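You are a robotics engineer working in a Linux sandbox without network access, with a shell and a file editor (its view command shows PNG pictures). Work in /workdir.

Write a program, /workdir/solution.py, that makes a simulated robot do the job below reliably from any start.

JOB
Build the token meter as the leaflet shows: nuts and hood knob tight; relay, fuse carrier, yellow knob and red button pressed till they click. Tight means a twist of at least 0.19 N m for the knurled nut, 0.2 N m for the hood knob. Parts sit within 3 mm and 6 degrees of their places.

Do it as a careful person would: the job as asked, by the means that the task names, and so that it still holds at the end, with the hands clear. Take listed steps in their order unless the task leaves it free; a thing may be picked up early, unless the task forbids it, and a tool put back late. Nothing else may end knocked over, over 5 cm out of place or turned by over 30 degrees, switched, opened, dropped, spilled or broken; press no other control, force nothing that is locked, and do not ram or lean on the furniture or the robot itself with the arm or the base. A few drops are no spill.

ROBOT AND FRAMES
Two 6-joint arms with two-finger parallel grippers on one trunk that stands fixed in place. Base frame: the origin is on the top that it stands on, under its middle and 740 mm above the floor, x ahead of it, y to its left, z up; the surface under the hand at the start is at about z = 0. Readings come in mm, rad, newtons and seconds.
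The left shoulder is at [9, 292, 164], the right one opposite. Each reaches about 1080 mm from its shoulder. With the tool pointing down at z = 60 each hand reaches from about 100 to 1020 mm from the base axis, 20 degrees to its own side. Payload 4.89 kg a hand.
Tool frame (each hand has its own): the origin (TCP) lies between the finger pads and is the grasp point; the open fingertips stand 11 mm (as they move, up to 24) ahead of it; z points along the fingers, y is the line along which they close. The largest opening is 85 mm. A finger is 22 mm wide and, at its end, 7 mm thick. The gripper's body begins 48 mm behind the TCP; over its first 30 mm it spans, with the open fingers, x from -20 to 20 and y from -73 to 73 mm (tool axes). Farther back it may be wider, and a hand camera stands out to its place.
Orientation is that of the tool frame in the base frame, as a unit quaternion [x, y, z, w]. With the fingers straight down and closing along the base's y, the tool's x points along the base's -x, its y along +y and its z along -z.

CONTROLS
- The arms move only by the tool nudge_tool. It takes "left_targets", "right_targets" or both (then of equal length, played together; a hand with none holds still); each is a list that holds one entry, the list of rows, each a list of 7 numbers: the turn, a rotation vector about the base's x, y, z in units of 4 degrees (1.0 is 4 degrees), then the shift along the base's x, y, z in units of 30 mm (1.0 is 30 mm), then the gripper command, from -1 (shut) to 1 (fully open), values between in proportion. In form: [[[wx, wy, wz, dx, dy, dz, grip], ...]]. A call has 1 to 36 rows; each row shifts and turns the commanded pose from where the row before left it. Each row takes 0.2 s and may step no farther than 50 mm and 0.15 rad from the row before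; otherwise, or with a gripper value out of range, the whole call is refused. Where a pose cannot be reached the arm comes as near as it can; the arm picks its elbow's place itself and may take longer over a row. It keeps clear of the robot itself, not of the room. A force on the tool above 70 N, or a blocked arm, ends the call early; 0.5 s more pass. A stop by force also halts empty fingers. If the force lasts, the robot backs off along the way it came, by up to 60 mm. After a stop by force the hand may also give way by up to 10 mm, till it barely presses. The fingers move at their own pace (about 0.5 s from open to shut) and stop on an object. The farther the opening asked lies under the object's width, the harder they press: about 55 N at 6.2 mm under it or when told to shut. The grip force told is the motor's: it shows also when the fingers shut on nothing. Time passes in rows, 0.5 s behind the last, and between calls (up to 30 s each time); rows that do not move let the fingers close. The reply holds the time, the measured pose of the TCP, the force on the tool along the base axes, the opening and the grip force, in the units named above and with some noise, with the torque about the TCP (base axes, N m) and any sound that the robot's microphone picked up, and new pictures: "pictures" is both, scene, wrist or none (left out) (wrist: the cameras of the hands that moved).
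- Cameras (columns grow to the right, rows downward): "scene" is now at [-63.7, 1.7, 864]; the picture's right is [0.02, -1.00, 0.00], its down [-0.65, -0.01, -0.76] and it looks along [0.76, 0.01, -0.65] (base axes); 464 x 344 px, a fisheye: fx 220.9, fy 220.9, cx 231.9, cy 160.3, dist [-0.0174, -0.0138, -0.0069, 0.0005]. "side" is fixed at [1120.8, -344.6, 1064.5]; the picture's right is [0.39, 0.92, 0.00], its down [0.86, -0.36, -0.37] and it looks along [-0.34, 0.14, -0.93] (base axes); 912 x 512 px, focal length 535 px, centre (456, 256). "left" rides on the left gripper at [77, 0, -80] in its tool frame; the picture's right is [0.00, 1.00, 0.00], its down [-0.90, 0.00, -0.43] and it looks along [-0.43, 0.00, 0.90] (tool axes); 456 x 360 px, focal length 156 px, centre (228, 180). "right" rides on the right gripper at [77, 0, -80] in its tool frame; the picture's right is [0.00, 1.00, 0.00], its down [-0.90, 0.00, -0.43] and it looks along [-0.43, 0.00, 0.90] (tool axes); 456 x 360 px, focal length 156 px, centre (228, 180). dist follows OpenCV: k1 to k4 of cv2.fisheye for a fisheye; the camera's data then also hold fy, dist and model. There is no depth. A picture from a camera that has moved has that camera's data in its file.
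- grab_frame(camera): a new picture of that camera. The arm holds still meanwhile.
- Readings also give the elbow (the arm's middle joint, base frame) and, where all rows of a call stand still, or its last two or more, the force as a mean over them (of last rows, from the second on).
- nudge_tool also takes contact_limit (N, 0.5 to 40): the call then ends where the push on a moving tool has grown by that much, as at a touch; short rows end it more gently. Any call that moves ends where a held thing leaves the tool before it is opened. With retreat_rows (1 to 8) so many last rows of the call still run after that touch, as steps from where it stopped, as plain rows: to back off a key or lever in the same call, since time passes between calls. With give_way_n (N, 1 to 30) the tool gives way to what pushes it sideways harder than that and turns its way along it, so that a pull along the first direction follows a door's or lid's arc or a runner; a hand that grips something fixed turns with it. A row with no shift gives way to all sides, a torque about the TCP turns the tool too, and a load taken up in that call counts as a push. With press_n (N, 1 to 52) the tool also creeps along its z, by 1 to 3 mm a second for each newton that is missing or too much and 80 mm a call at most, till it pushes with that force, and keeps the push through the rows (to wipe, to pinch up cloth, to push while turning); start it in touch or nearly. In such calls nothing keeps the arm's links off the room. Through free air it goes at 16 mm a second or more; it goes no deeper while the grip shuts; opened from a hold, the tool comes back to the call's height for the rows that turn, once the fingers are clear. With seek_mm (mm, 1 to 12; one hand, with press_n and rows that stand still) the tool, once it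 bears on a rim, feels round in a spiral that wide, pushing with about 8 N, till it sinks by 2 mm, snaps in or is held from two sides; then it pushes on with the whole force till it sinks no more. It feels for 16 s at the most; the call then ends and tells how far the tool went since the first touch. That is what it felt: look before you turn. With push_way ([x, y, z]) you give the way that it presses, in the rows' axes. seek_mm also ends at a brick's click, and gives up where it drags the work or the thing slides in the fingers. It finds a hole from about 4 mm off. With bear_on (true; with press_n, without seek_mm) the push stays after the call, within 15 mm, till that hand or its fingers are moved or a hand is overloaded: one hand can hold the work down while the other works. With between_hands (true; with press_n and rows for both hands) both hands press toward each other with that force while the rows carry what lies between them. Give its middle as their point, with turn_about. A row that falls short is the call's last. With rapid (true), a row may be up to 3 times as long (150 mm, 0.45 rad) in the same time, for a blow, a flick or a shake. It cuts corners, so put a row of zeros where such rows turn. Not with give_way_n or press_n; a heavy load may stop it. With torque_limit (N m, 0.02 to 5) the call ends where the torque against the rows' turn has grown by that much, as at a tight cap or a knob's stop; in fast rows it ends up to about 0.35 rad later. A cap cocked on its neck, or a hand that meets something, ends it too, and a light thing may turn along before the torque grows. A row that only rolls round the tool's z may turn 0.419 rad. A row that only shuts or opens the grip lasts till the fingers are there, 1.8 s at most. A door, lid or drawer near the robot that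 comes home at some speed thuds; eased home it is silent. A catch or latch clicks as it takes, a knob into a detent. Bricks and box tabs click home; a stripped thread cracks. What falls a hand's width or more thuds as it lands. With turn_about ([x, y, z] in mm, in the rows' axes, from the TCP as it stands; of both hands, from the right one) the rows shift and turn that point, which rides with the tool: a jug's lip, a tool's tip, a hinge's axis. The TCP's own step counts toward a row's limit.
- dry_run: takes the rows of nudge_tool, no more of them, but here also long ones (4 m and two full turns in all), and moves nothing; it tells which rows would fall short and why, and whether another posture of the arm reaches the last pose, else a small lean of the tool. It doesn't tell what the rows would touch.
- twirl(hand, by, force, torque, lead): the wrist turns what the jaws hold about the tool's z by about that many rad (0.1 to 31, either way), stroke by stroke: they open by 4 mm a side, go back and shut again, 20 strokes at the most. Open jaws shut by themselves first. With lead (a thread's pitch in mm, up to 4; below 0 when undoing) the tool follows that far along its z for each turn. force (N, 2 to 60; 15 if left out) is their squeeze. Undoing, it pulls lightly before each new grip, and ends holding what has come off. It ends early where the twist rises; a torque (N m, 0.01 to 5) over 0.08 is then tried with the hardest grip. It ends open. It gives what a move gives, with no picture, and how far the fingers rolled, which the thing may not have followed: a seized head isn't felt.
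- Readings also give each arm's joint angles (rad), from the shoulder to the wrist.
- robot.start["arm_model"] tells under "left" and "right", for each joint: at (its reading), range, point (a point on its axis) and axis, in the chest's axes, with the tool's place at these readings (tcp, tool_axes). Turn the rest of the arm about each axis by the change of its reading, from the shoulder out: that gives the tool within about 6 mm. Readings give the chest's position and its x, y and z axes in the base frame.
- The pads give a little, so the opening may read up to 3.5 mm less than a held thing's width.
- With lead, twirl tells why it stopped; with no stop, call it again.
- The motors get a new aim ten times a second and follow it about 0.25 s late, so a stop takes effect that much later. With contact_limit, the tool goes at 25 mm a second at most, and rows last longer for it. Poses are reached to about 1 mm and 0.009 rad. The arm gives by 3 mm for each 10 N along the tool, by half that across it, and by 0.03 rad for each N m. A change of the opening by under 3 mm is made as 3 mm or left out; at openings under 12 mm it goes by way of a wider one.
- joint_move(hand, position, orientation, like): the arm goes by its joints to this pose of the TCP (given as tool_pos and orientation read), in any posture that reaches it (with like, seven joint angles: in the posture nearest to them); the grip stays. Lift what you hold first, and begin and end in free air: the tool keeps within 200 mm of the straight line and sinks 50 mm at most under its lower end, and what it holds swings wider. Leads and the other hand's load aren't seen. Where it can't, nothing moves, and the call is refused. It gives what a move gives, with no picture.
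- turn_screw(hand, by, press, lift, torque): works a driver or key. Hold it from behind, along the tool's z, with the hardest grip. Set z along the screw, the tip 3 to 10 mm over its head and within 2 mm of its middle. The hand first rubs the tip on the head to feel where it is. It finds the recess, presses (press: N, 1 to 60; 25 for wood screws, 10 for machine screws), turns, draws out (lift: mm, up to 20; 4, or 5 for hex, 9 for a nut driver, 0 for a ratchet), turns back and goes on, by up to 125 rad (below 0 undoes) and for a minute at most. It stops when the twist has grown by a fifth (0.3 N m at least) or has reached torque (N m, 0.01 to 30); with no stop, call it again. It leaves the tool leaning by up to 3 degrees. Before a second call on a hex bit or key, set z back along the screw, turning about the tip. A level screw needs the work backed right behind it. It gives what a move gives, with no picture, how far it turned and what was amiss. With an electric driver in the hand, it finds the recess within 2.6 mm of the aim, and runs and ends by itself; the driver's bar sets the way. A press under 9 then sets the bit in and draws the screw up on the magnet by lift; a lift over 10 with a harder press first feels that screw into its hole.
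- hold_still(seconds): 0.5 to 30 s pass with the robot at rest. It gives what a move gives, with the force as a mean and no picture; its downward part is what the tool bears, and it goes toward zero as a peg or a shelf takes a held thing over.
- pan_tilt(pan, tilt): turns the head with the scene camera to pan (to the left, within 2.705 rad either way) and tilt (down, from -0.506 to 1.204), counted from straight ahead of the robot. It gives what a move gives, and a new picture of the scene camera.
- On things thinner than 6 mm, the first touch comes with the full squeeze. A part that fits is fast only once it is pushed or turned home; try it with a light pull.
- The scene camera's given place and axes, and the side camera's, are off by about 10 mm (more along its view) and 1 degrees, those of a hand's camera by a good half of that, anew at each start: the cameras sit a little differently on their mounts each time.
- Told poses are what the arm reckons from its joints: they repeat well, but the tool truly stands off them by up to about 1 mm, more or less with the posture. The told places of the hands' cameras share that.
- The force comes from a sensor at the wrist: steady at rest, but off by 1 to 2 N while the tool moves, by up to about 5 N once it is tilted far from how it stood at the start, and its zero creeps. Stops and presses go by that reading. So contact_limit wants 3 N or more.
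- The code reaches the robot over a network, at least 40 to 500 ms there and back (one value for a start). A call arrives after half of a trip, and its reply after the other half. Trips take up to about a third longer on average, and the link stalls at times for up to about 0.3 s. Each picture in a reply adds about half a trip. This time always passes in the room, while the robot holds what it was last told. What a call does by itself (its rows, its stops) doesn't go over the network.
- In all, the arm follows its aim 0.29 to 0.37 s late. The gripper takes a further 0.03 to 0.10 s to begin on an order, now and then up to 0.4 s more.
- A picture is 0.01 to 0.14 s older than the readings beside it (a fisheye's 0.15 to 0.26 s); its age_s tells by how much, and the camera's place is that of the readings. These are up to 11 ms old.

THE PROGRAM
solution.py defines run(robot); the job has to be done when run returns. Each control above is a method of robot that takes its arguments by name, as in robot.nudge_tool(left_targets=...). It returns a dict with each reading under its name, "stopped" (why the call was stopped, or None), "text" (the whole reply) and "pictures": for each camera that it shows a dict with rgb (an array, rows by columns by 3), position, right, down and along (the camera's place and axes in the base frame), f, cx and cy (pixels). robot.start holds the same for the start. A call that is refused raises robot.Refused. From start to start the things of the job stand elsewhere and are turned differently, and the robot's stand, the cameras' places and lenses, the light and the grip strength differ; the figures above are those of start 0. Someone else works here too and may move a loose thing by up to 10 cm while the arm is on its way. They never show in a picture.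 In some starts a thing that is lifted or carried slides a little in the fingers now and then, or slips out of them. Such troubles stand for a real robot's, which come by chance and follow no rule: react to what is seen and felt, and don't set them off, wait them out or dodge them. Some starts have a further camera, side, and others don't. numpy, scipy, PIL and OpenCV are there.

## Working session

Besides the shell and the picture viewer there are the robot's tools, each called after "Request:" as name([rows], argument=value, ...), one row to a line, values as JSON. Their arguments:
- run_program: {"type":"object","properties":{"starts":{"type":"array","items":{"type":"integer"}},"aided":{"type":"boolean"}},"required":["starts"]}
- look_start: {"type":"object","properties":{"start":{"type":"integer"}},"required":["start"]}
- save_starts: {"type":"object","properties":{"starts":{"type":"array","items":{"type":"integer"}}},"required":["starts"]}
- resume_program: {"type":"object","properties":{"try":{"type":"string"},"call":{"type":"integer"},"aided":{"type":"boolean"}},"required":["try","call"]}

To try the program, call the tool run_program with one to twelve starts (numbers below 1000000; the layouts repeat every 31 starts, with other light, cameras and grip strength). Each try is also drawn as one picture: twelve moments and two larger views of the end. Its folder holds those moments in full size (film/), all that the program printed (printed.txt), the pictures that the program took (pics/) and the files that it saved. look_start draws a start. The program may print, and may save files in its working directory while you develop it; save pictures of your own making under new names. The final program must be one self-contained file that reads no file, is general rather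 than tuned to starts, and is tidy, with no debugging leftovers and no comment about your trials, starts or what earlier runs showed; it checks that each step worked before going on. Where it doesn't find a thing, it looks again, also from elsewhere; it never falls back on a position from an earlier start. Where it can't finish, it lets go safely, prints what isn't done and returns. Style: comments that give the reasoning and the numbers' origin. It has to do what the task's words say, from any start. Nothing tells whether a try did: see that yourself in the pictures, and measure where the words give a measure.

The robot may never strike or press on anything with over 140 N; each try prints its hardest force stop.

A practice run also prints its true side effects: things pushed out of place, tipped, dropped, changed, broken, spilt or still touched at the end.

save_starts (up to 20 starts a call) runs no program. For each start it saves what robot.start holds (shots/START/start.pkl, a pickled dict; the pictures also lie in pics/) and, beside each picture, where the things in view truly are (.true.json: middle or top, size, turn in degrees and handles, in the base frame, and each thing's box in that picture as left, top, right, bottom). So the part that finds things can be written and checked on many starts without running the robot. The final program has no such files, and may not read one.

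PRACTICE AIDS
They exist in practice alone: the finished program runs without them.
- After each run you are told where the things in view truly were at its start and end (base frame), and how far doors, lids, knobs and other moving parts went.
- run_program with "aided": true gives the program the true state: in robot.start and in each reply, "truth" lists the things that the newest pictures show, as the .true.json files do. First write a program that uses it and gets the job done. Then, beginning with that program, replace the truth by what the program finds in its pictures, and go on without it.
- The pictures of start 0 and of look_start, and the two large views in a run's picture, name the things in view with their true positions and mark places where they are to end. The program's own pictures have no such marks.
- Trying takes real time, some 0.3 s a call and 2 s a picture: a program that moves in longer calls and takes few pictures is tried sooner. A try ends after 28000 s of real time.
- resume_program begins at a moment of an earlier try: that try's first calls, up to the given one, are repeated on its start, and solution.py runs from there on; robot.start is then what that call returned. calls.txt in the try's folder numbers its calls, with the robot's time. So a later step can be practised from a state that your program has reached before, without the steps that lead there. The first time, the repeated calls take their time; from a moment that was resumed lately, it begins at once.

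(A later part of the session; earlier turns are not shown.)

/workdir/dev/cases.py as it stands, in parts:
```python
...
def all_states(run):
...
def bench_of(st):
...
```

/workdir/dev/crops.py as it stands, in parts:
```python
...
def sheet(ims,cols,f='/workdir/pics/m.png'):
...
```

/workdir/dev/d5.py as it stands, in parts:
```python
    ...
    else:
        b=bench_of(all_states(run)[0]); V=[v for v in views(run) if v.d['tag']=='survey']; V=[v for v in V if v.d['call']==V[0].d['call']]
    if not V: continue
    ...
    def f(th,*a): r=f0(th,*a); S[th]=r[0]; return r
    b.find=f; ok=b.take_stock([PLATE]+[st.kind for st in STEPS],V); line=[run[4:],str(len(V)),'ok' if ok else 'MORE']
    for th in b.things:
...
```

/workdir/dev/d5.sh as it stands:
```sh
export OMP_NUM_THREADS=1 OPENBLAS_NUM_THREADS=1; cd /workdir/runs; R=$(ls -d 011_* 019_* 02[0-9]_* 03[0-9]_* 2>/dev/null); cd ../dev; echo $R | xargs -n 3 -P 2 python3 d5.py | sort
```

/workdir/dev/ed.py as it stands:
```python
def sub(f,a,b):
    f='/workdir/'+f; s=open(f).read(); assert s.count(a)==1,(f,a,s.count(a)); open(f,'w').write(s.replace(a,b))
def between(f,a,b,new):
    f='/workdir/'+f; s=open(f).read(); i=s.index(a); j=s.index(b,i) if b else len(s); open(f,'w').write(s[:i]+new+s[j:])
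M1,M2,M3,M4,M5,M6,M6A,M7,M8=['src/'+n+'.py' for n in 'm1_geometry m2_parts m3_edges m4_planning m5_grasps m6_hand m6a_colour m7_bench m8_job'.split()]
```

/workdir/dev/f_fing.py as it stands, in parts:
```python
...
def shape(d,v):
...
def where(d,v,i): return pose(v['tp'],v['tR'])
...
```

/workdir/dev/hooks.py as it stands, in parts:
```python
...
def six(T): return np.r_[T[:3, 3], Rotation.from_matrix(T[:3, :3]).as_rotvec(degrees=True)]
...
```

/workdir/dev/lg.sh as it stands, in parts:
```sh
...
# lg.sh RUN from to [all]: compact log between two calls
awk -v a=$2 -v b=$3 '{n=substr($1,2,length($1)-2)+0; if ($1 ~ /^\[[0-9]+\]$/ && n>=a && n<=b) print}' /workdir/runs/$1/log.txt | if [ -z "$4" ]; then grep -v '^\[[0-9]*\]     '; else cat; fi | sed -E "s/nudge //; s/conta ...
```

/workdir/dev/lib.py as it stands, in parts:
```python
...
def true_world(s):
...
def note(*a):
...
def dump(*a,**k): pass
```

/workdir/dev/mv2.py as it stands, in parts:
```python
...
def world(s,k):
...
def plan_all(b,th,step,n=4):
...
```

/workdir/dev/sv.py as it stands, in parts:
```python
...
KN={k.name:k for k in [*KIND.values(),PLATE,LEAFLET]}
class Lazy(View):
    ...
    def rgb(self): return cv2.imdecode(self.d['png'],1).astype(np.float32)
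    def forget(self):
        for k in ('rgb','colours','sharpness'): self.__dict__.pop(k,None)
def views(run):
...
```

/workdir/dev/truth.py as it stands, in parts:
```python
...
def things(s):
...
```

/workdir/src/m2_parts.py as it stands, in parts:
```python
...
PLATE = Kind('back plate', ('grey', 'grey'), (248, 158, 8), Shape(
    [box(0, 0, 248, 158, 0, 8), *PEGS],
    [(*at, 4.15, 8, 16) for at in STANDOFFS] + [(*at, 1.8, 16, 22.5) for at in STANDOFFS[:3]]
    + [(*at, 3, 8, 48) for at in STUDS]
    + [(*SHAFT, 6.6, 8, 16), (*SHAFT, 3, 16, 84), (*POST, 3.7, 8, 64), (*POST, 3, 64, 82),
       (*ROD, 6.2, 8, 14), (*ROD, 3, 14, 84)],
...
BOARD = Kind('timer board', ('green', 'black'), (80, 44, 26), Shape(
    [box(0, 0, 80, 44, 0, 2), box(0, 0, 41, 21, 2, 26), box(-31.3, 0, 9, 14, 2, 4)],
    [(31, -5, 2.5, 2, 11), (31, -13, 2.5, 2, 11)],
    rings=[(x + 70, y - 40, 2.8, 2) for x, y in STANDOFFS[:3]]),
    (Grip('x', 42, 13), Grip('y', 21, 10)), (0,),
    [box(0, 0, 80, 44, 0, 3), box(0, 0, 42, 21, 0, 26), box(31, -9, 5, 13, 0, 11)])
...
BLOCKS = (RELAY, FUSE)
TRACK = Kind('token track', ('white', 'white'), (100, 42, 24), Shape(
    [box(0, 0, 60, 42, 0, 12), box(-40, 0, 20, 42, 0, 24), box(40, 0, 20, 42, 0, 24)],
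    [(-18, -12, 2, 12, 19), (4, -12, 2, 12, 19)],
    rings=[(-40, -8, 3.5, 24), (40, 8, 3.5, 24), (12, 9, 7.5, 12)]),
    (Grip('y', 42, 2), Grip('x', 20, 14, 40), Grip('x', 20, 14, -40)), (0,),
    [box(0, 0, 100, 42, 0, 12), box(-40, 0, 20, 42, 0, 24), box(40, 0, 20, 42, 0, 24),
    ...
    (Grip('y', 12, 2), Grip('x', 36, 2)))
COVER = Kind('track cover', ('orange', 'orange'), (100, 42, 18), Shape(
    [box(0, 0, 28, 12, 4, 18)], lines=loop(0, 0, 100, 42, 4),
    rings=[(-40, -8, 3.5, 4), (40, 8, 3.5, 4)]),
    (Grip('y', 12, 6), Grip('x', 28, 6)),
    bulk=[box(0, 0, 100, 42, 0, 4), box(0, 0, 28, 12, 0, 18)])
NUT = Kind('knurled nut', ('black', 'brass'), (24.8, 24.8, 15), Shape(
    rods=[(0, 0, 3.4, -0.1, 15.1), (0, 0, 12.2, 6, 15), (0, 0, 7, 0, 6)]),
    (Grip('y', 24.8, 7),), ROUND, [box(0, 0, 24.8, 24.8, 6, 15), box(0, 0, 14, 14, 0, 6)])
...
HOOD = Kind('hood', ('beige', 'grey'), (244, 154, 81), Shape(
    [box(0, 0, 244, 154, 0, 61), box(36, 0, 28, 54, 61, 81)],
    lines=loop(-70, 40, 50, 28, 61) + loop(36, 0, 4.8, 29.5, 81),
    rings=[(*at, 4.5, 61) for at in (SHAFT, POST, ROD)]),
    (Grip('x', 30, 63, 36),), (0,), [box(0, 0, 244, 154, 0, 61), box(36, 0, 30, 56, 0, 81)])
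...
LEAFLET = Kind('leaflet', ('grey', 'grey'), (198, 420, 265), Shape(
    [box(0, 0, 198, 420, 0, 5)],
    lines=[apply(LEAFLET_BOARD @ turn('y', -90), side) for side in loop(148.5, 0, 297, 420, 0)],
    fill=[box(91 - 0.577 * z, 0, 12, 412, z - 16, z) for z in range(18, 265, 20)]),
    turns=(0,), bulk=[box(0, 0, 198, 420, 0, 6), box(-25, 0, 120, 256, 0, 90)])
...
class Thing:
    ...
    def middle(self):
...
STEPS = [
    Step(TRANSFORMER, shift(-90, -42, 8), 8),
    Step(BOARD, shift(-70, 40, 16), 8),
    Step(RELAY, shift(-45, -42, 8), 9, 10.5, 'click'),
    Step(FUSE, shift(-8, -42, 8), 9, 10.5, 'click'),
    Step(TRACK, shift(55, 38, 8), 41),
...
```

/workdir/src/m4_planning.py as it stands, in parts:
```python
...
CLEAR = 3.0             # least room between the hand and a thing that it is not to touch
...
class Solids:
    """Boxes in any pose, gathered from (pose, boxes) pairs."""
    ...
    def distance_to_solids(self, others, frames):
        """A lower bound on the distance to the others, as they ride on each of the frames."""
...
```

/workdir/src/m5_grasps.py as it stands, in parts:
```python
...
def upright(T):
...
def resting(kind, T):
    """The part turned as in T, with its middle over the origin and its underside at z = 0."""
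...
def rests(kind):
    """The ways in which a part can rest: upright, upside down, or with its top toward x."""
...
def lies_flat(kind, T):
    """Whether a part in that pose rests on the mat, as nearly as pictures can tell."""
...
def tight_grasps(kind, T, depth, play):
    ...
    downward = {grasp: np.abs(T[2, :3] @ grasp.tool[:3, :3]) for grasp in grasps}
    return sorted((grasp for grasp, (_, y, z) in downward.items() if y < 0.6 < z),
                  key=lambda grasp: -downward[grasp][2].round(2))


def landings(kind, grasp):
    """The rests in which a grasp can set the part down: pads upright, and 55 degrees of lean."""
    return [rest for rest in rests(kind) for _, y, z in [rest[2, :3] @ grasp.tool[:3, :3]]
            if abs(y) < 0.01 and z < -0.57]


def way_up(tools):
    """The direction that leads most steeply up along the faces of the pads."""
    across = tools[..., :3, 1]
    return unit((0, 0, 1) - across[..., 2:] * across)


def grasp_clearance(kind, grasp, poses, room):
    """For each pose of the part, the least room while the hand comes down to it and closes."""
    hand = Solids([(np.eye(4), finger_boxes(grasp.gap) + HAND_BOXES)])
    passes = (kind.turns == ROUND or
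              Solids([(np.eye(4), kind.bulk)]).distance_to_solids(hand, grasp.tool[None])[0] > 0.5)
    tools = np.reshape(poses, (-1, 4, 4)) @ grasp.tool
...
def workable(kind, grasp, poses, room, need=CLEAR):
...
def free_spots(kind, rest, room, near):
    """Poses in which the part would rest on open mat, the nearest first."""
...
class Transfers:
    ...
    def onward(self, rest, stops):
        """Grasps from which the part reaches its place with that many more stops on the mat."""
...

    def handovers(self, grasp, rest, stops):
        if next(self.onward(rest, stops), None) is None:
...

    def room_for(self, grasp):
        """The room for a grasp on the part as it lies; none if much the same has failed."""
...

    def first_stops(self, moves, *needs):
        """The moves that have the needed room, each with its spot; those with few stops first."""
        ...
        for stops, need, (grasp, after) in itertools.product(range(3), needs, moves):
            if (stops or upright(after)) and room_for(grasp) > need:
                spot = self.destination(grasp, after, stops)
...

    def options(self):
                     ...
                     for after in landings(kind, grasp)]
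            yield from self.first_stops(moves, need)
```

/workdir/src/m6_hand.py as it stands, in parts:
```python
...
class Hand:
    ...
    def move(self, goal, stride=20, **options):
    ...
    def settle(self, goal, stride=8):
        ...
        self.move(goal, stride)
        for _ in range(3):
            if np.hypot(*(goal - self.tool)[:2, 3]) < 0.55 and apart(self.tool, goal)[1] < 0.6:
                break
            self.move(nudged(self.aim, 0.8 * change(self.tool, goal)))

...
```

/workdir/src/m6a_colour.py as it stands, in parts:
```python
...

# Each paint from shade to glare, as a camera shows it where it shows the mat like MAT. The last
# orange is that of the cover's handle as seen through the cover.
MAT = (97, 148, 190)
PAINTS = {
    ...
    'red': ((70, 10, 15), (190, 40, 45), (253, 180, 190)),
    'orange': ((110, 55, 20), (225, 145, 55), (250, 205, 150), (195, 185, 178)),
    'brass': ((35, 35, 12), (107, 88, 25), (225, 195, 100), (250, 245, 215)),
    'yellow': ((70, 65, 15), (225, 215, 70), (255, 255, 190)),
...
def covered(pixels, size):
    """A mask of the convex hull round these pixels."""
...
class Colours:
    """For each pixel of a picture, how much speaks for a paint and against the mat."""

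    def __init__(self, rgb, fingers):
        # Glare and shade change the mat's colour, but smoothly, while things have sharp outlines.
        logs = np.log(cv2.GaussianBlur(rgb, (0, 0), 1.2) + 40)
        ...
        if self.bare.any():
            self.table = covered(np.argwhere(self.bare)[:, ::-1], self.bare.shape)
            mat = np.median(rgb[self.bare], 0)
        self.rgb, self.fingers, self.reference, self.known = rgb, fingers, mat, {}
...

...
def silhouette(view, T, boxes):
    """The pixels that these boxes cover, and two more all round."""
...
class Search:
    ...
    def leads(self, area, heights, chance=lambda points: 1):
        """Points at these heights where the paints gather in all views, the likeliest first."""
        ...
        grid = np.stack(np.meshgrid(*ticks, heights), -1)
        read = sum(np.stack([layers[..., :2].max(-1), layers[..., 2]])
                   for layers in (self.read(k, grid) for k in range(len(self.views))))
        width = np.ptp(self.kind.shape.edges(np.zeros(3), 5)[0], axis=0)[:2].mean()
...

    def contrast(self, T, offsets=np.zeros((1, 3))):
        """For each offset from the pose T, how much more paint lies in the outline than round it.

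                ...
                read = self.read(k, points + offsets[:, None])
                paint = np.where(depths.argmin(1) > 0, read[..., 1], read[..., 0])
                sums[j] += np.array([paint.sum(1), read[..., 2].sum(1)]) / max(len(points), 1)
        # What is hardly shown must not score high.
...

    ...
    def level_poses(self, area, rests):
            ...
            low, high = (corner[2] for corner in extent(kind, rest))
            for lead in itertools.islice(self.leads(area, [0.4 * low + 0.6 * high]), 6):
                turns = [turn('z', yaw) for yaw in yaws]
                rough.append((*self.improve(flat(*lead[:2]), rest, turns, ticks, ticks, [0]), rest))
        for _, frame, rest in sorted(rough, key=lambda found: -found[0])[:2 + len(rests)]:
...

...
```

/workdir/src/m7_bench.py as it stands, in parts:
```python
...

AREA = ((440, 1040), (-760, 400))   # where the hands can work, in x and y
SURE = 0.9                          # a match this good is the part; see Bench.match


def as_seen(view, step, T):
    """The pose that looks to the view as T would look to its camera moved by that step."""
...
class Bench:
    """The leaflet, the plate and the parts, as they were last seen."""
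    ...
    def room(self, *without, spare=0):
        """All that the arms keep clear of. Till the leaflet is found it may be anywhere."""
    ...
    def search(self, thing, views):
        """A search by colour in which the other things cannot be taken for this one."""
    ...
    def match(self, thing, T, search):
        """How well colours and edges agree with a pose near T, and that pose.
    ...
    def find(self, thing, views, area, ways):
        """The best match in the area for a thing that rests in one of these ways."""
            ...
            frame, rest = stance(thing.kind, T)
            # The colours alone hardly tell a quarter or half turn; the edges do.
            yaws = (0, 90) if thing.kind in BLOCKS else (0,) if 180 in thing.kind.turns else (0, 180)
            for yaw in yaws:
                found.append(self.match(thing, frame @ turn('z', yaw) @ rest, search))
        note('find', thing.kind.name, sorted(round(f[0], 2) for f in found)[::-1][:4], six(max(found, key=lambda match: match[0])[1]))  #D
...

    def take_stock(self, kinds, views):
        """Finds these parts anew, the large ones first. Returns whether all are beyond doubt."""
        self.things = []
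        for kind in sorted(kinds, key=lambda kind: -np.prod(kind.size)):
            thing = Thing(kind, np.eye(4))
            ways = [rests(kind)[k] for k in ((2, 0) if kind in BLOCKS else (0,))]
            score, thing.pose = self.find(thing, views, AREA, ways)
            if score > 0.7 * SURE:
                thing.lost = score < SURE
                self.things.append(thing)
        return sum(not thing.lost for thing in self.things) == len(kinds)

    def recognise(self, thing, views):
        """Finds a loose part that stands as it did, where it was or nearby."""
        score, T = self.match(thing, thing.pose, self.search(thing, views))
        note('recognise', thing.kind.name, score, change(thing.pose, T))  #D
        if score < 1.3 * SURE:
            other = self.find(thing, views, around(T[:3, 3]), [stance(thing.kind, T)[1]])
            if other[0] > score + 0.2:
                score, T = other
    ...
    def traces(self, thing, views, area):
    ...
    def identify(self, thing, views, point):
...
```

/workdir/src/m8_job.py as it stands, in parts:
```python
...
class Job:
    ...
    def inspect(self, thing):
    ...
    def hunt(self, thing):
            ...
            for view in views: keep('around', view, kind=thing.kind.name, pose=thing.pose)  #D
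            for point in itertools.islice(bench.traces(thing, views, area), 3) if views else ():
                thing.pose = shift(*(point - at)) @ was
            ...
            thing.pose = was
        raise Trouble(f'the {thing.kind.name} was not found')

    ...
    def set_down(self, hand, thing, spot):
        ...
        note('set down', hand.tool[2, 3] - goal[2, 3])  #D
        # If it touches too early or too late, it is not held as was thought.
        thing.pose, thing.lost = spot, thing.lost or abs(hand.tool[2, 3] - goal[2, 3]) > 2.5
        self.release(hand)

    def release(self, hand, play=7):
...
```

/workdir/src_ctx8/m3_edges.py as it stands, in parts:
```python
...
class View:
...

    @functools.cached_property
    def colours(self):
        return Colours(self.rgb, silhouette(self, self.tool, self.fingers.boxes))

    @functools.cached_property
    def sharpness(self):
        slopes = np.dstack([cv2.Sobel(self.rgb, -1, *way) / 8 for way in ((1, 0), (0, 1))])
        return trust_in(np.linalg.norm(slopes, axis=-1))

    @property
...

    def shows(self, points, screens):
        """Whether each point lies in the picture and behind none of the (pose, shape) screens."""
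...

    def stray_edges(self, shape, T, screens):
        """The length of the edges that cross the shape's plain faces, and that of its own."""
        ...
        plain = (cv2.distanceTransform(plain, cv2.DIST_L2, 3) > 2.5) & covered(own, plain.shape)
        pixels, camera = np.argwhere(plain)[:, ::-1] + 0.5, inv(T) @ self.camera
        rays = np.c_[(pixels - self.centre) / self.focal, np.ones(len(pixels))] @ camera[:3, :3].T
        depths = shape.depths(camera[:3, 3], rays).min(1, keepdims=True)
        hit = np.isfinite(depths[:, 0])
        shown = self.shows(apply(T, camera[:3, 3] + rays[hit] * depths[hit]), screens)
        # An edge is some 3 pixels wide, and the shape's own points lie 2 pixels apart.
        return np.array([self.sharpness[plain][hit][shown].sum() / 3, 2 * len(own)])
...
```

```bash
cd /workdir/dev && export OMP_NUM_THREADS=1 OPENBLAS_NUM_THREADS=1 && python3 - <<'E'
from ed import *
sub(M6A,'''            self.table = covered(np.argwhere(self.bare)[:, ::-1], self.bare.shape)
''','''            # Things and fingers cut the far strip of the mat into small patches.
            any_mat = (areas > max(0.005 * areas.max(), 150))[patches]
            self.table = covered(np.argwhere(any_mat)[:, ::-1], self.bare.shape)
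''')
sub(M6A,'''        read = sum(np.stack([layers[..., :2].max(-1), layers[..., 2]])
''','''        # The black of a nut's hole would lead into every deep shadow.
        paints = [1] if self.kind is NUT else [0, 1]
        read = sum(np.stack([layers[..., paints].max(-1), layers[..., 2]])
''')
sub(M6A,'''            for lead in itertools.islice(self.leads(area, [0.4 * low + 0.6 * high]), 6):
                turns = [turn('z', yaw) for yaw in yaws]
''','''            turns, leads = [turn('z', yaw) for yaw in yaws], self.leads(area, [(low + high) / 2 + 2])
            # Shadows give false leads for the small black parts, which are round and quickly tried.
            for lead in itertools.islice(leads, 30 if len(turns) == 1 else 6):
''')
sub(M6A,"(low + high) / 2 + 2]","0.4 * low + 0.6 * high]")
between(M7,'''    def take_stock(''','''    def recognise(''','''    def take_stock(self, kinds, views):
        """Finds these parts anew, the large ones first. Returns the score of the worst match.

        Parts of one colour pass for each other at a low score, so the good matches choose first.
        """
        self.things, worst = [], np.inf
        missing = sorted(kinds, key=lambda kind: -np.prod(kind.size))
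        for enough in (1.4 * SURE, 0.7 * SURE):
            for kind in list(missing):
                thing = Thing(kind, np.eye(4))
                ways = [rests(kind)[k] for k in ((2, 0) if kind in BLOCKS else (0,))]
                score, thing.pose = self.find(thing, views, AREA, ways)
                if score > enough:
                    thing.lost, worst = score < SURE, min(worst, score)
                    self.things.append(thing)
                    missing.remove(kind)
        return 0.0 if missing else worst

''')
sub(M8,'''        for _ in range(3):
            views += self.survey()
            if bench.take_stock([PLATE, *(step.kind for step in STEPS)], views):
''','''        for enough in (1.3 * SURE, 1.15 * SURE, 0):
            views += self.survey()
            if bench.take_stock([PLATE, *(step.kind for step in STEPS)], views) > enough:
''')
sub('dev/d5.py',"'ok' if ok else 'MORE'","'ok' if ok>1.17 else 'MORE'")
E
sed -n '/def level_poses/,/def free_poses/p' ../src/m6a_colour.py; bash d5.sh > /tmp/d5.txt 2>&1
```

```text
    def level_poses(self, area, rests):
        """The poses in which the part matches best if it rests in one of these ways."""
        kind, rough = self.kind, []
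        ticks = np.linspace(-1, 1, 7) * (0.25 * max(kind.size) + 4)
        for rest in rests:
            yaws = range(0, 360 // (len(kind.turns) if abs(rest[2, 2]) > 0.7 else 1), 15)
            low, high = (corner[2] for corner in extent(kind, rest))
            turns, leads = [turn('z', yaw) for yaw in yaws], self.leads(area, [0.4 * low + 0.6 * high])
            # Shadows give false leads for the small black parts, which are round and quickly tried.
            for lead in itertools.islice(leads, 30 if len(turns) == 1 else 6):
                rough.append((*self.improve(flat(*lead[:2]), rest, turns, ticks, ticks, [0]), rest))
        for _, frame, rest in sorted(rough, key=lambda found: -found[0])[:2 + len(rests)]:
            for scale in (2, 4, 8):
                turns = [turn('z', yaw / scale) for yaw in range(-24, 25, 12)]
                frame = self.improve(frame, rest, turns, ticks / scale, ticks / scale, [0])[1]
            yield frame @ rest

    def free_poses(self, point):
Still running in the background as job /tmp/bash_jobs.1000/16dcba3a6b7d (pid 9831).
```

```bash
cut -c1-260 /tmp/d5.txt | grep -v "ok  [0-9]*$"
```

```text
start1 6 MORE track cover:0.95 <<d3 a-11>> relay:0.92  49
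start100 6 MORE track cover:0.72 <<d7 a58>> relay:1.17 knurled nut:1.16 red button:1.17  48
start101 6 MORE track cover:0.92 <<d389 a80>> knurled nut:1.22  49
start102 6 MORE track cover:0.94 <<d2 a30>> knurled nut:1.22 red button:1.18  47
start103 6 MORE track cover:1.06 <<d553 a51>>  46
start105 6 MORE track cover:1.02 <<d168 a-55>>  45
start106 6 MORE track cover:0.98 <<d421 a-84>> relay:1.12 yellow knob:1.20 knurled nut:1.15 knurled nut:1.07 red button:0.99 <<d6 a0>> gauge rail:0.67 <<d691 a-6>> magnet:0.96  53
start107 6 MORE track cover:0.91 <<d282 a-82>> red button:1.21 gauge rail:0.76 <<d315 a-14>>  49
start108 6 MORE track cover:0.94 <<d189 a-9>> gauge rail:0.85 <<d471 a-60>>  50
start110 6 MORE track cover:1.08 <<d79 a-53>> knurled nut:1.12 <<d7 a0>> gauge rail:0.89 <<d603 a21>>  48
start111 6 MORE timer board:1.13 track cover:0.80 <<d380 a-88>> relay:1.10 knurled nut:1.22  57
start112 6 MORE relay:1.02 red button:1.21  51
start114 6 MORE track cover:0.89 <<d373 a11>> gauge rail:0.70 <<d541 a2>>  49
start115 6 MORE hood knob:1.42 <<d10 a0>> yellow knob:1.38 <<d9 a0>> knurled nut:1.53 <<d6 a0>> track cover:1.09 relay:1.20  48
start116 6 ok relay:1.23  48
start3 6 MORE track cover:1.15 relay:1.24  48
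start4 6 MORE track cover:0.81 <<d642 a-26>> red button:1.11 gauge rail:0.83 <<d487 a6>>  46
start5 6 MORE track cover:1.23 <<d613 a-83>> gauge rail:0.98 <<d278 a70>>  49
start7 6 MORE track cover:0.96 <<d305 a-9>> gauge rail:1.08 <<d109 a67>>  43
start8 6 MORE relay:1.19 red button:1.16  44
start9 6 MORE track cover:0.85 <<d507 a32>> knurled nut:1.14  46
```

```bash
cd /workdir/dev && export OMP_NUM_THREADS=1 OPENBLAS_NUM_THREADS=1 && cat > x6.py <<'E'
from cases import *
import os
ims=[]
for run in [r for r in sorted(os.listdir('../runs')) if r[:3] in('019','020','021','022')]:
    V=[v for v in views(run) if v.d['tag']=='survey'][:6]; P=[]
    for v in V:
        px=np.argwhere(v.colours.bare)[:,::-1]+.5; r=np.c_[(px-v.centre)/v.focal,np.ones(len(px))]@v.camera[:3,:3].T; P.append(v.camera[:3,3]-r*(v.camera[2,3]/r[:,2:]))
    P=np.vstack(P); b=bench_of(all_states(run)[0]); q=lambda a:np.quantile(a,[.0003,.9997]).round()
    print(run,round(b.plate.pose[1,3]),'x',q(P[:,0]),'y',q(P[:,1]),'far edge at y<-500, >100:',P[P[:,1]<-500,0].max().round(),P[P[:,1]>100,0].max().round())
E
python3 x6.py
```

```text
019_start100 -200 x [ 457. 1025.] y [-792.  392.] far edge at y<-500, >100: 1028.0 1018.0
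019_start101 -251 x [ 464. 1022.] y [-845.  341.] far edge at y<-500, >100: 1024.0 1019.0
019_start102 -150 x [ 463. 1023.] y [-744.  443.] far edge at y<-500, >100: 1025.0 1023.0
020_start103 -151 x [ 461. 1022.] y [-746.  443.] far edge at y<-500, >100: 1024.0 1021.0
020_start104 -149 x [ 468. 1023.] y [-744.  443.] far edge at y<-500, >100: 1025.0 1019.0
020_start105 -151 x [ 464. 1022.] y [-746.  443.] far edge at y<-500, >100: 1024.0 1020.0
020_start106 -149 x [ 469. 1025.] y [-740.  441.] far edge at y<-500, >100: 1024.0 1025.0
020_start107 -150 x [ 464. 1021.] y [-743.  442.] far edge at y<-500, >100: 1022.0 1020.0
020_start108 -150 x [ 462. 1021.] y [-745.  442.] far edge at y<-500, >100: 1023.0 1020.0
021_start110 -150 x [ 458. 1021.] y [-744.  442.] far edge at y<-500, >100: 1024.0 1022.0
021_start111 -150 x [ 461. 1022.] y [-745.  443.] far edge at y<-500, >100: 1023.0 1020.0
021_start112 -249 x [ 465. 1023.] y [-841.  344.] far edge at y<-500, >100: 1026.0 1018.0
021_start113 -151 x [ 456. 1021.] y [-745.  442.] far edge at y<-500, >100: 1022.0 1020.0
021_start114 -250 x [ 464. 1023.] y [-843.  341.] far edge at y<-500, >100: 1025.0 1021.0
021_start115 -150 x [ 461. 1021.] y [-745.  446.] far edge at y<-500, >100: 1024.0 1019.0
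022_start116 -250 x [ 466. 1024.] y [-845.  344.] far edge at y<-500, >100: 1027.0 1017.0
022_start117 -249 x [ 463. 1024.] y [-844.  342.] far edge at y<-500, >100: 1026.0 1021.0
022_start118 -251 x [ 463. 1023.] y [-845.  342.] far edge at y<-500, >100: 1024.0 1017.0
```

```bash
cd /workdir/dev && export OMP_NUM_THREADS=1 OPENBLAS_NUM_THREADS=1 && python3 - <<'E'
from ed import *
sub(M6A,'''            # Things and fingers cut the far strip of the mat into small patches.
            any_mat = (areas > max(0.005 * areas.max(), 150))[patches]
            self.table = covered(np.argwhere(any_mat)[:, ::-1], self.bare.shape)
''','''            # Things and fingers cut the mat into patches, but it is one rectangle.
            low, high = np.quantile(ground[self.bare], (0, 1), axis=0)
            self.table = ((ground > low - 5) & (ground < high + 5)).all(-1)
''')
sub(M6A,"    def __init__(self, rgb, fingers):\n","    def __init__(self, rgb, fingers, ground):\n")
sub(M3,'''        return Colours(self.rgb, silhouette(self, self.tool, self.fingers.boxes))
''','''        eye, rays = self.camera[:3, 3], self.rays()
        ground = eye[:2] - eye[2] * rays[..., :2] / np.minimum(rays[..., 2:], -1e-3)
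        return Colours(self.rgb, silhouette(self, self.tool, self.fingers.boxes), ground)
''')
sub(M3,'''    def shows(self, points, screens):''','''    def rays(self):
        """The direction in which each pixel looks."""
        rows, columns = np.indices(self.rgb.shape[:2]) + 0.5
        local = (np.dstack([columns, rows]) - self.centre) / self.focal
        return np.dstack([local, np.ones_like(rows)]) @ self.camera[:3, :3].T

    def shows(self, points, screens):''')
sub(M3,'''        pixels, camera = np.argwhere(plain)[:, ::-1] + 0.5, inv(T) @ self.camera
        rays = np.c_[(pixels - self.centre) / self.focal, np.ones(len(pixels))] @ camera[:3, :3].T
        depths = shape.depths(camera[:3, 3], rays).min(1, keepdims=True)
        hit = np.isfinite(depths[:, 0])
        shown = self.shows(apply(T, camera[:3, 3] + rays[hit] * depths[hit]), screens)
''','''        eye, rays = self.camera[:3, 3], self.rays()[plain]
        depths = shape.depths(apply(inv(T), eye), rays @ T[:3, :3]).min(1, keepdims=True)
        hit = np.isfinite(depths[:, 0])
        shown = self.shows(eye + rays[hit] * depths[hit], screens)
''')
sub(M3,'''    def stray_edges(self''','''    def stray_edges(self''')
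sub(M3,'''    @functools.cached_property
    def sharpness(self):''','''    @functools.cached_property
    def rays(self):
        """The direction in which each pixel looks."""
        rows, columns = np.indices(self.rgb.shape[:2]) + 0.5
        local = (np.dstack([columns, rows]) - self.centre) / self.focal
        return np.dstack([local, np.ones_like(rows)]) @ self.camera[:3, :3].T

    @functools.cached_property
    def sharpness(self):''')
between(M3,'''    def rays(self):
        """The direction in which each pixel looks."""
        rows, columns = np.indices(self.rgb.shape[:2]) + 0.5
        local = (np.dstack([columns, rows]) - self.centre) / self.focal
        return np.dstack([local, np.ones_like(rows)]) @ self.camera[:3, :3].T

    def shows''','''    def shows(''','')
s=open('/workdir/'+M3).read().replace('self.rays()','self.rays'); open('/workdir/'+M3,'w').write(s)
sub('dev/sv.py',"('rgb','colours','sharpness')","('rgb','colours','sharpness','rays')")
sub(M7,"AREA = ((440, 1040), (-760, 400))   # where the hands can work, in x and y","AREA = ((450, 1030), (-850, 450))   # the mat in x and y, wherever the robot stands along it")
E
sed -n '/^class View/,/def edge_points/p' ../src/m3_edges.py; bash d5.sh > /tmp/d5.txt 2>&1
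```

```text
class View:
    """The newest picture of a hand's camera."""

    def __init__(self, hand):
        picture = hand.reply['pictures'][hand.side]
        self.rgb = picture['rgb'].astype(np.float32)
        self.focal, self.centre = picture['f'], np.array([picture['cx'], picture['cy']])
        axes = np.array([picture[name] for name in ('right', 'down', 'along')]).T
        self.told = pose(picture['position'], Rotation.from_matrix(axes).as_matrix())
        self.hand, self.tool, self.gap = hand, hand.tool, hand.gap
        self.fingers = hand_shape(self.gap)

    def colours(self):
        eye, rays = self.camera[:3, 3], self.rays
        ground = eye[:2] - eye[2] * rays[..., :2] / np.minimum(rays[..., 2:], -1e-3)
        return Colours(self.rgb, silhouette(self, self.tool, self.fingers.boxes), ground)

    def rays(self):
        """The direction in which each pixel looks."""
        rows, columns = np.indices(self.rgb.shape[:2]) + 0.5
        local = (np.dstack([columns, rows]) - self.centre) / self.focal
        return np.dstack([local, np.ones_like(rows)]) @ self.camera[:3, :3].T

    def sharpness(self):
        slopes = np.dstack([cv2.Sobel(self.rgb, -1, *way) / 8 for way in ((1, 0), (0, 1))])
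        return trust_in(np.linalg.norm(slopes, axis=-1))

    @property
    def camera(self):
        return self.told @ self.hand.mount

    def project(self, points):
        camera = self.camera
        local = (points - camera[:3, 3]) @ camera[:3, :3]
        return self.focal * local[..., :2] / np.maximum(local[..., 2:], 1) + self.centre

    def shows(self, points, screens):
        """Whether each point lies in the picture and behind none of the (pose, shape) screens."""
        shown = (np.abs(self.project(points) - self.centre) < self.centre - 4).all(-1)
        for T, shape in screens:
            back = inv(T)
            shown[shown] = ~shape.hides(apply(back, self.camera[:3, 3]),
                                        apply(back, points[shown]), 0.8)
        return shown

    def edge_points(self, shape, T, screens):
Still running in the background as job /tmp/bash_jobs.1000/4e97fd2b6e2e (pid 10062).
```

```bash
cut -c1-260 /tmp/d5.txt | grep -v "ok  [0-9]*$"
```

```text
start1 6 MORE track cover:0.91 <<d247 a88>> relay:0.92  52
start100 6 MORE track cover:0.84 <<d279 a-72>> relay:1.17 knurled nut:1.18 red button:1.18  50
start101 6 MORE track cover:0.87 <<d169 a33>> knurled nut:0.75 <<d91 a0>>  48
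start102 6 MORE track cover:0.94 <<d1 a27>> knurled nut:1.21 red button:1.18  52
start106 6 MORE track cover:0.75 <<d5 a50>> relay:1.12 yellow knob:1.21 knurled nut:1.14 knurled nut:1.13 red button:0.98 <<d7 a0>> gauge rail:0.88 <<d250 a-84>> magnet:1.14  54
start107 6 ok red button:1.18  48
start110 6 MORE knurled nut:1.10  49
start111 6 MORE timer board:1.18 relay:1.10 knurled nut:1.22 red button:1.22  56
start112 6 MORE relay:1.01 red button:1.20  50
start113 6 MORE track cover:1.05 <<d4 a18>>  48
start115 6 MORE hood knob:1.43 <<d10 a0>> yellow knob:1.37 <<d10 a0>> knurled nut:1.54 <<d6 a0>> track cover:1.12 <<d7 a2>>  54
start116 6 ok relay:1.22  53
start118 6 MORE track cover:1.14 <<d1 a32>>  49
start3 6 MORE track cover:1.13 relay:1.24  48
start4 6 MORE knurled nut:1.16 red button:1.06  43
start5 6 ok relay:1.25  44
start8 6 MORE relay:1.20 red button:1.15  45
start9 6 MORE track cover:1.24 knurled nut:1.14  46
```

```bash
cd /workdir/dev && export OMP_NUM_THREADS=1 OPENBLAS_NUM_THREADS=1 && python3 - <<'E'
from ed import *
sub(M6A,'''            low, high = np.quantile(ground[self.bare], (0, 1), axis=0)
            self.table = ((ground > low - 5) & (ground < high + 5)).all(-1)
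''','''            low, high = np.quantile(ground[self.bare], (0.001, 0.999), axis=0)
            self.table = ((ground > low) & (ground < high)).all(-1)
''')
E
cat > x7.py <<'E'
from cases import *
ims=[]
for run in sys.argv[2:]:
    kind=KN[sys.argv[1]]; b=bench_of(all_states(run)[0]); W,plate,leaf=true_world(int(run[-3:])); tr=[t for t in W if t.kind is kind][-1]
    V=[v for v in views(run) if v.d['tag']=='survey'][:6]
    b.things=[t for t in b.things if np.prod(t.kind.size)>np.prod(kind.size)]
    th=Thing(kind,tr.pose); S=b.search(th,V); sc,T=b.match(th,th.pose,S); print(run,six(tr.pose),'at truth',round(sc,2),S.contrast(T),change(tr.pose,T))
    VERBOSE[0]=True; b.find(th,V,AREA,[np.eye(4)]); VERBOSE[0]=False
    vs=sorted(range(6),key=lambda k:-S.read(k,th.middle()[None])[0,2]+apart(V[k].camera,th.pose)[0]/1000)[:3]
    for k in vs:
        v=V[k]; P=th.middle(); uv=v.project(P); R=65*v.focal/np.linalg.norm(P-v.camera[:3,3]); Z=110
        M=np.array([[Z/R,0,Z-Z/R*(uv[0]-.5)],[0,Z/R,Z-Z/R*(uv[1]-.5)]]); ev=S.images[k]
        e=np.dstack([127+127*ev[...,:2].max(-1)]*3).astype(np.uint8); e[ev[...,2]<.5]=(0,0,120)
        ims+=[cv2.warpAffine(x,M,(2*Z,2*Z),flags=cv2.INTER_NEAREST) for x in (v.rgb.astype(np.uint8),e)]
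sheet(ims,6)
E
python3 x7.py "track cover" 019_start100 019_start101 019_start102 020_start106 022_start118 2>&1 | sed 's/np.float64//g'
```

```text
019_start100 [956.  44.   0.   0.   0.  88.] at truth 1.31 [0.3] [ 1.94  2.74  0.09 -0.   -0.    0.46]
lead [954.   46.   10.8] 0.23
find track cover [(0.85), 0.0] [952.7   53.08   0.02  -0.     0.   -18.05]
019_start101 [ 843.  -82.    0.   -0.   -0. -178.] at truth 1.23 [0.32] [ 3.79  0.2  -0.29 -0.    0.    0.35]
lead [846.  -82.   10.8] 0.18
lead [ 886.  -698.    10.8] 0.05
lead [834.  -10.   10.8] 0.05
lead [ 950.  -214.    10.8] 0.04
find track cover [(1.01), (0.94), (0.87), 0.0] [836.37 -10.51  -0.01  -0.     0.   -21.58]
019_start102 [ 910. -111.    0.    0.    0.   84.] at truth 1.17 [0.28] [-0.15  2.66 -0.02 -0.   -0.   -0.42]
lead [ 910.  -110.    10.8] 0.21
find track cover [(0.9), 0.0] [ 908.5  -110.39   -0.04    0.     -0.    113.71]
020_start106 [919. -49.   0.   0.   0. 101.] at truth 0.81 [0.26] [ 1.89 -1.44  0.04  0.   -0.    5.72]
lead [918.  -46.   10.8] 0.25
lead [934.  -98.   10.8] 0.03
find track cover [(0.76), (0.42), 0.0] [916.07 -45.06   0.01   0.     0.   151.08]
022_start118 [ 956. -111.    0.    0.    0.   92.] at truth 1.52 [0.42] [-0.72  2.5  -0.06 -0.   -0.    0.02]
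lead [ 954.  -110.    10.8] 0.27
find track cover [(1.14), 0.0] [ 957.17 -110.37   -0.03    0.     -0.    124.12]
```

View /workdir/pics/m.png

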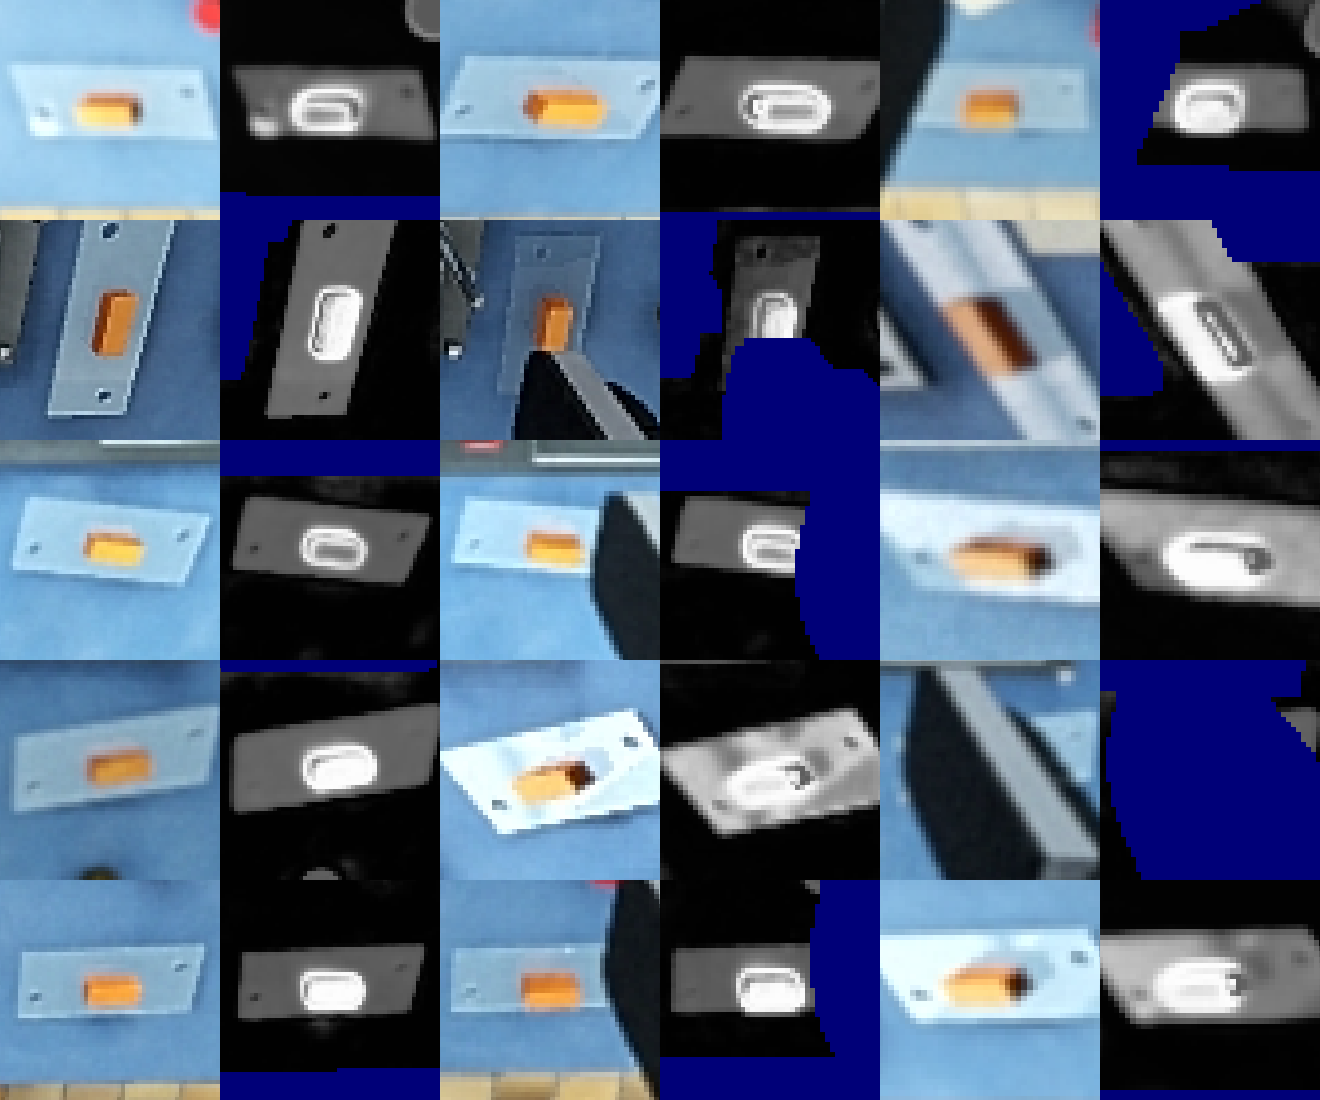

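```bash
cd /workdir/dev && export OMP_NUM_THREADS=1 OPENBLAS_NUM_THREADS=1 && python3 - <<'E'
from ed import *
sub(M6A,'''# Each paint from shade to glare, as a camera shows it where it shows the mat like MAT. The last
# orange is that of the cover's handle as seen through the cover.
''','''# Each paint from shade to glare, as a camera shows it where it shows the mat like MAT. Veiled is
# the cover's handle as seen through the cover.
''')
sub(M6A,'''    'orange': ((110, 55, 20), (225, 145, 55), (250, 205, 150), (195, 185, 178)),
''','''    'orange': ((110, 55, 20), (225, 145, 55), (255, 200, 75), (250, 205, 150)),
    'veiled': ((225, 145, 55), (250, 205, 150), (195, 185, 178)),
''')
sub(M2,"('orange', 'orange')","('orange', 'veiled')")
sub(M6A,'''                paint = np.where(depths.argmin(1) > 0, read[..., 1], read[..., 0])
''','''                second = (depths.argmin(1) > 0) | (self.kind is COVER and eye[2] < 0)
                paint = np.where(second, read[..., 1], read[..., 0])
''')
sub(M7,'''            # The colours alone hardly tell a quarter or half turn; the edges do.
            yaws = (0, 90) if thing.kind in BLOCKS else (0,) if 180 in thing.kind.turns else (0, 180)
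            for yaw in yaws:
''','''            for yaw in LIKE_TURNS.get(thing.kind, (0,)):
''')
sub(M7,'''def as_seen(''','''# Yaws that the colours alone hardly tell apart; the edges do.
LIKE_TURNS = {**dict.fromkeys(BLOCKS, (0, 90)), COVER: (0, -12, 12, -24, 24),
              **dict.fromkeys((LEAFLET, PLATE, BOARD, TRACK, HOOD), (0, 180))}


def as_seen(''')
sub(M7,'''see Bench.match


# Yaws''','''see Bench.match
# Yaws''')
E
python3 x7.py "track cover" 019_start100 019_start101 019_start102 020_start106 022_start118 2>&1 | sed 's/np.float64//g' | grep -v lead; python3 id2.py 021_start114 022_start118 kinds=cover
```

```text
019_start100 [956.  44.   0.   0.   0.  88.] at truth 1.45 [0.37] [ 1.94  2.74  0.09 -0.   -0.    0.46]
find track cover [(1.45), (1.45), (1.45), (1.44)] [953.33  46.04   0.09  -0.    -0.    88.65]
019_start101 [ 843.  -82.    0.   -0.   -0. -178.] at truth 1.15 [0.28] [ 3.79  0.2  -0.29 -0.    0.    0.35]
find track cover [(1.19), (1.14), (1.12), (1.05)] [836.28 -10.23  -0.    -0.     0.   -12.22]
019_start102 [ 910. -111.    0.    0.    0.   84.] at truth 1.18 [0.29] [-0.15  2.66 -0.02 -0.   -0.   -0.42]
find track cover [(1.17), (1.17), (1.14), (0.96)] [ 907.33 -110.84   -0.01    0.     -0.     83.44]
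020_start106 [919. -49.   0.   0.   0. 101.] at truth 0.9 [0.3] [ 1.89 -1.44  0.04  0.   -0.    5.72]
find track cover [(1.03), (1.03), (0.94), (0.94)] [923.16 -46.84   0.11  -0.    -0.   101.7 ]
022_start118 [ 956. -111.    0.    0.    0.   92.] at truth 1.51 [0.41] [-0.72  2.5  -0.06 -0.   -0.    0.02]
find track cover [(1.52), (1.52), (1.51), (1.5)] [ 953.53 -111.81   -0.06   -0.     -0.     92.03]
118:239 ack cover n4 1.63 tilt 4 flat 11s | true tilt 0 d 1.8
```

```bash
cd /workdir/dev && export OMP_NUM_THREADS=1 OPENBLAS_NUM_THREADS=1 && sed -i "s/V=\[v for v in V if v.d\['call'\]==V\[0\].d\['call'\]\]/V=[v for v in V if v.d['call']<45]/" d5.py && bash d5.sh > /tmp/d5.txt 2>&1
```

```text
Still running in the background as job /tmp/bash_jobs.1000/dddaa6dfaf5e (pid 10217).
```

```bash
cut -c1-260 /tmp/d5.txt | grep -v "ok  [0-9]*$"
```

```text
start1 6 MORE relay:0.92  50
start100 6 MORE relay:1.17 knurled nut:1.18 red button:1.18  51
start101 6 MORE track cover:1.15 knurled nut:1.20  51
start102 6 ok track cover:1.17 knurled nut:1.21 red button:1.20  54
start106 18 MORE track cover:1.10 relay:1.17 knurled nut:1.19 knurled nut:1.17 red button:1.06 gauge rail:1.18 magnet:1.19  176
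start110 6 MORE knurled nut:1.11  52
start111 18 ok relay:1.22  154
start112 6 MORE relay:1.01 red button:1.23  52
start115 6 ok track cover:1.28 <<d8 a-1>> hood knob:1.43 <<d10 a0>> yellow knob:1.38 <<d10 a0>> knurled nut:1.54 <<d6 a0>>  51
start116 6 ok relay:1.22  50
start3 6 MORE track cover:1.10 relay:1.24  50
start4 6 MORE knurled nut:1.23 red button:1.06  50
start5 6 ok relay:1.25  55
start8 6 MORE relay:1.20 red button:1.15  54
start9 6 MORE track cover:1.14 knurled nut:1.14  48
```

```bash
cd /workdir/dev && export OMP_NUM_THREADS=1 OPENBLAS_NUM_THREADS=1 && python3 - <<'E'
from ed import *
between(M5,'''def landings(''','''def way_up(''','''def landings(kind, grasp):
    """The poses in which a grasp can let the part go, with 55 degrees of lean at most.

    The flat parts do not stand on edge, but fall upright from a slant of up to 60 degrees.
    """
    level = [rest for rest in rests(kind) if abs(rest[2, :3] @ grasp.tool[:3, 1]) < 0.01]
    slants = [resting(kind, turn(axis, tilt)) for axis in 'xy'
              for tilt in (20, -20, 35, -35, 50, -50) if kind in (BOARD, COVER)]
    return [rest for rest in level + slants if (rest @ grasp.tool)[2, 2] < -0.57]


def fallen(landing):
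    """The rest in which a part ends that was let go so."""
    return np.eye(4) if landing[2, 2] > 0.5 else landing


''')
sub(M5,"if y < 0.6 < z),","if y < 0.75 and z > 0.6),")
between(M5,'''    def handovers(''','''    def room_for(''','''    def handovers(self, grasp, landing, stops):
        kind, rest = self.kind, fallen(landing)
        if next(self.onward(rest, stops), None) is None:
            return
        if rest.tobytes() not in self.spots:
            self.spots[rest.tobytes()] = free_spots(kind, rest, self.room, self.near)
        spots, slant = self.spots[rest.tobytes()], inv(rest) @ landing
        for chunk in np.array_split(spots, len(spots) // 200 + 1):
            # With room to spare, since the part will not end exactly on the spot.
            chunk = chunk[workable(kind, grasp, chunk @ slant, self.room, 2 * CLEAR)]
            for second in self.onward(rest, stops) if len(chunk) else ():
                yield from chunk[workable(kind, second, chunk, self.room, 3 * CLEAR)] @ slant

''')
sub(M5,"if (stops or upright(after)) and room_for(grasp) > need:","if (stops or upright(fallen(after))) and room_for(grasp) > need:")
sub(M5,'''            yield from self.first_stops(moves, need)
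''','''            yield from self.first_stops(sorted(moves, key=lambda move: -move[1][2, 2]), need)
''')
sub(M8,'''        # If it touches too early or too late, it is not held as was thought.
        thing.pose, thing.lost = spot, thing.lost or abs(hand.tool[2, 3] - goal[2, 3]) > 2.5
''','''        # If it touches too early or too late, it is not held as was thought.
        thing.lost |= abs(hand.tool[2, 3] - goal[2, 3]) > 2.5 or not lies_flat(thing.kind, spot)
        thing.pose = spot
''')
between(M8,'''            for point in itertools.islice(bench.traces(''','''        raise Trouble(f'the {thing.kind.name} was not found')''','''            best = (0.0, was, [])
            for point in itertools.islice(bench.traces(thing, views, area), 3) if views else ():
                thing.pose = shift(*(point - at)) @ was
                close = self.inspect(thing)
                note('trace', point, len(close)); dump(self, 'hunt', thing=bench.things.index(thing), point=point)  #D
                if close:
                    found = (*bench.identify(thing, close, point), close)
                    best = max(best, found, key=lambda match: match[0])
                # Another part of its colour may come near this score.
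                if best[0] > 1.4 * SURE:
                    break
            if best[0] > 1.2 * SURE:
                thing.pose, thing.lost = best[1], False
                return best[2]
            thing.pose = was
''')
E
cat > rp6.py <<'E'
# leaning board / cover
from mv2 import *
rng=np.random.default_rng(1)
def leaning(kind,axis,tilt):
    T=turn(axis,tilt); C=np.array([c for b in kind.bulk for c in itertools.product(*zip(b[:3],b[3:]))]); return shift(z=-apply(T,C)[:,2].min())@T
for kind,k,axis,tilt in [(BOARD,1,'x',115),(BOARD,1,'y',127),(COVER,7,'x',137),(COVER,7,'y',159),(COVER,7,'x',180),(BOARD,1,'x',180)]:
    for n in range(4):
        while True:
            b,th=world(int(rng.integers(31)),k); th.pose=flat(rng.uniform(620,900),rng.uniform(-550,100),rng.uniform(0,360))@leaning(kind,axis,tilt)
            if b.room(th).distance_to_solids(Solids([(np.eye(4),kind.bulk)]),th.pose[None])[0]>5: break
        at=th.pose[:2,3].round(); txt=plan_all(b,th,STEPS[k],1); print(kind.name,axis,tilt,at,txt,round(math.degrees(math.acos(th.pose[2,2]))),flush=True)
E
python3 rp6.py
```

```text
timer board x 115 [ 774. -532.]  r40 w80 p10 (1s)>760,-434,1 LONG 20
timer board x 115 [ 771. -336.]  r25 w80 p10 (1s)>760,-347,1 LONG 35
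timer board x 115 [ 747. -463.]  r40 w80 p10 (1s)>700,-404,1 LONG 20
timer board x 115 [ 631. -206.]  r40 w80 p10 (1s)>640,-276,1 LONG 20
timer board y 127 [861.  20.]  l52 w44 p10 (1s)>726,50,1 LONG 20
timer board y 127 [ 697. -545.]  r52 w44 p10 (1s)>666,-492,1 LONG 20
timer board y 127 [ 854. -367.]  r37 w3 p10 (1s)>874,-374,1 LONG 35
timer board y 127 [ 785. -534.]  r52 w44 p10 (1s)>758,-404,1 LONG 20
track cover x 137 [ 731. -546.]  FAIL(14s) 137
track cover x 137 [ 738. -481.]  FAIL(14s) 137
track cover x 137 [ 772. -422.]  r47 w4 p10 (1s)>700,-423,1 LONG 50
track cover x 137 [ 688. -383.]  r47 w4 p10 (1s)>730,-333,1 LONG 50
track cover y 159 [ 677. -366.]  r24 w42 p10 (1s)>640,-199,0 LONG 90
track cover y 159 [ 877. -102.]  r24 w42 p10 (1s)>880,-409,0 LONG 90
track cover y 159 [ 757. -412.]  r24 w42 p10 (1s)>640,-199,0 LONG 90
track cover y 159 [ 767. -453.]  r24 w42 p10 (1s)>670,-409,0 LONG 90
track cover x 180 [ 825. -428.]  r0 w42 p10 (1s)>700,-430,-1 LONG 180
track cover x 180 [795. -99.]  r0 w42 p6 (6s)>670,-400,-1 LONG 180
track cover x 180 [897. -57.]  l38 w42 p10 (1s)>880,-91,0 LONG 90
track cover x 180 [ 873. -539.]  r45 w42 p10 (1s)>820,-301,0 LONG 90
timer board x 180 [ 900. -380.]  r38 w44 p10 (1s)>790,-413,0 LONG 90
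timer board x 180 [ 754. -467.]  r38 w44 p10 (1s)>700,-353,0 LONG 90
timer board x 180 [ 633. -436.]  r45 w44 p10 (1s)>640,-293,0 LONG 90
timer board x 180 [ 812. -448.]  r0 w80 p10 (2s)>760,-340,-1 LONG 180
```

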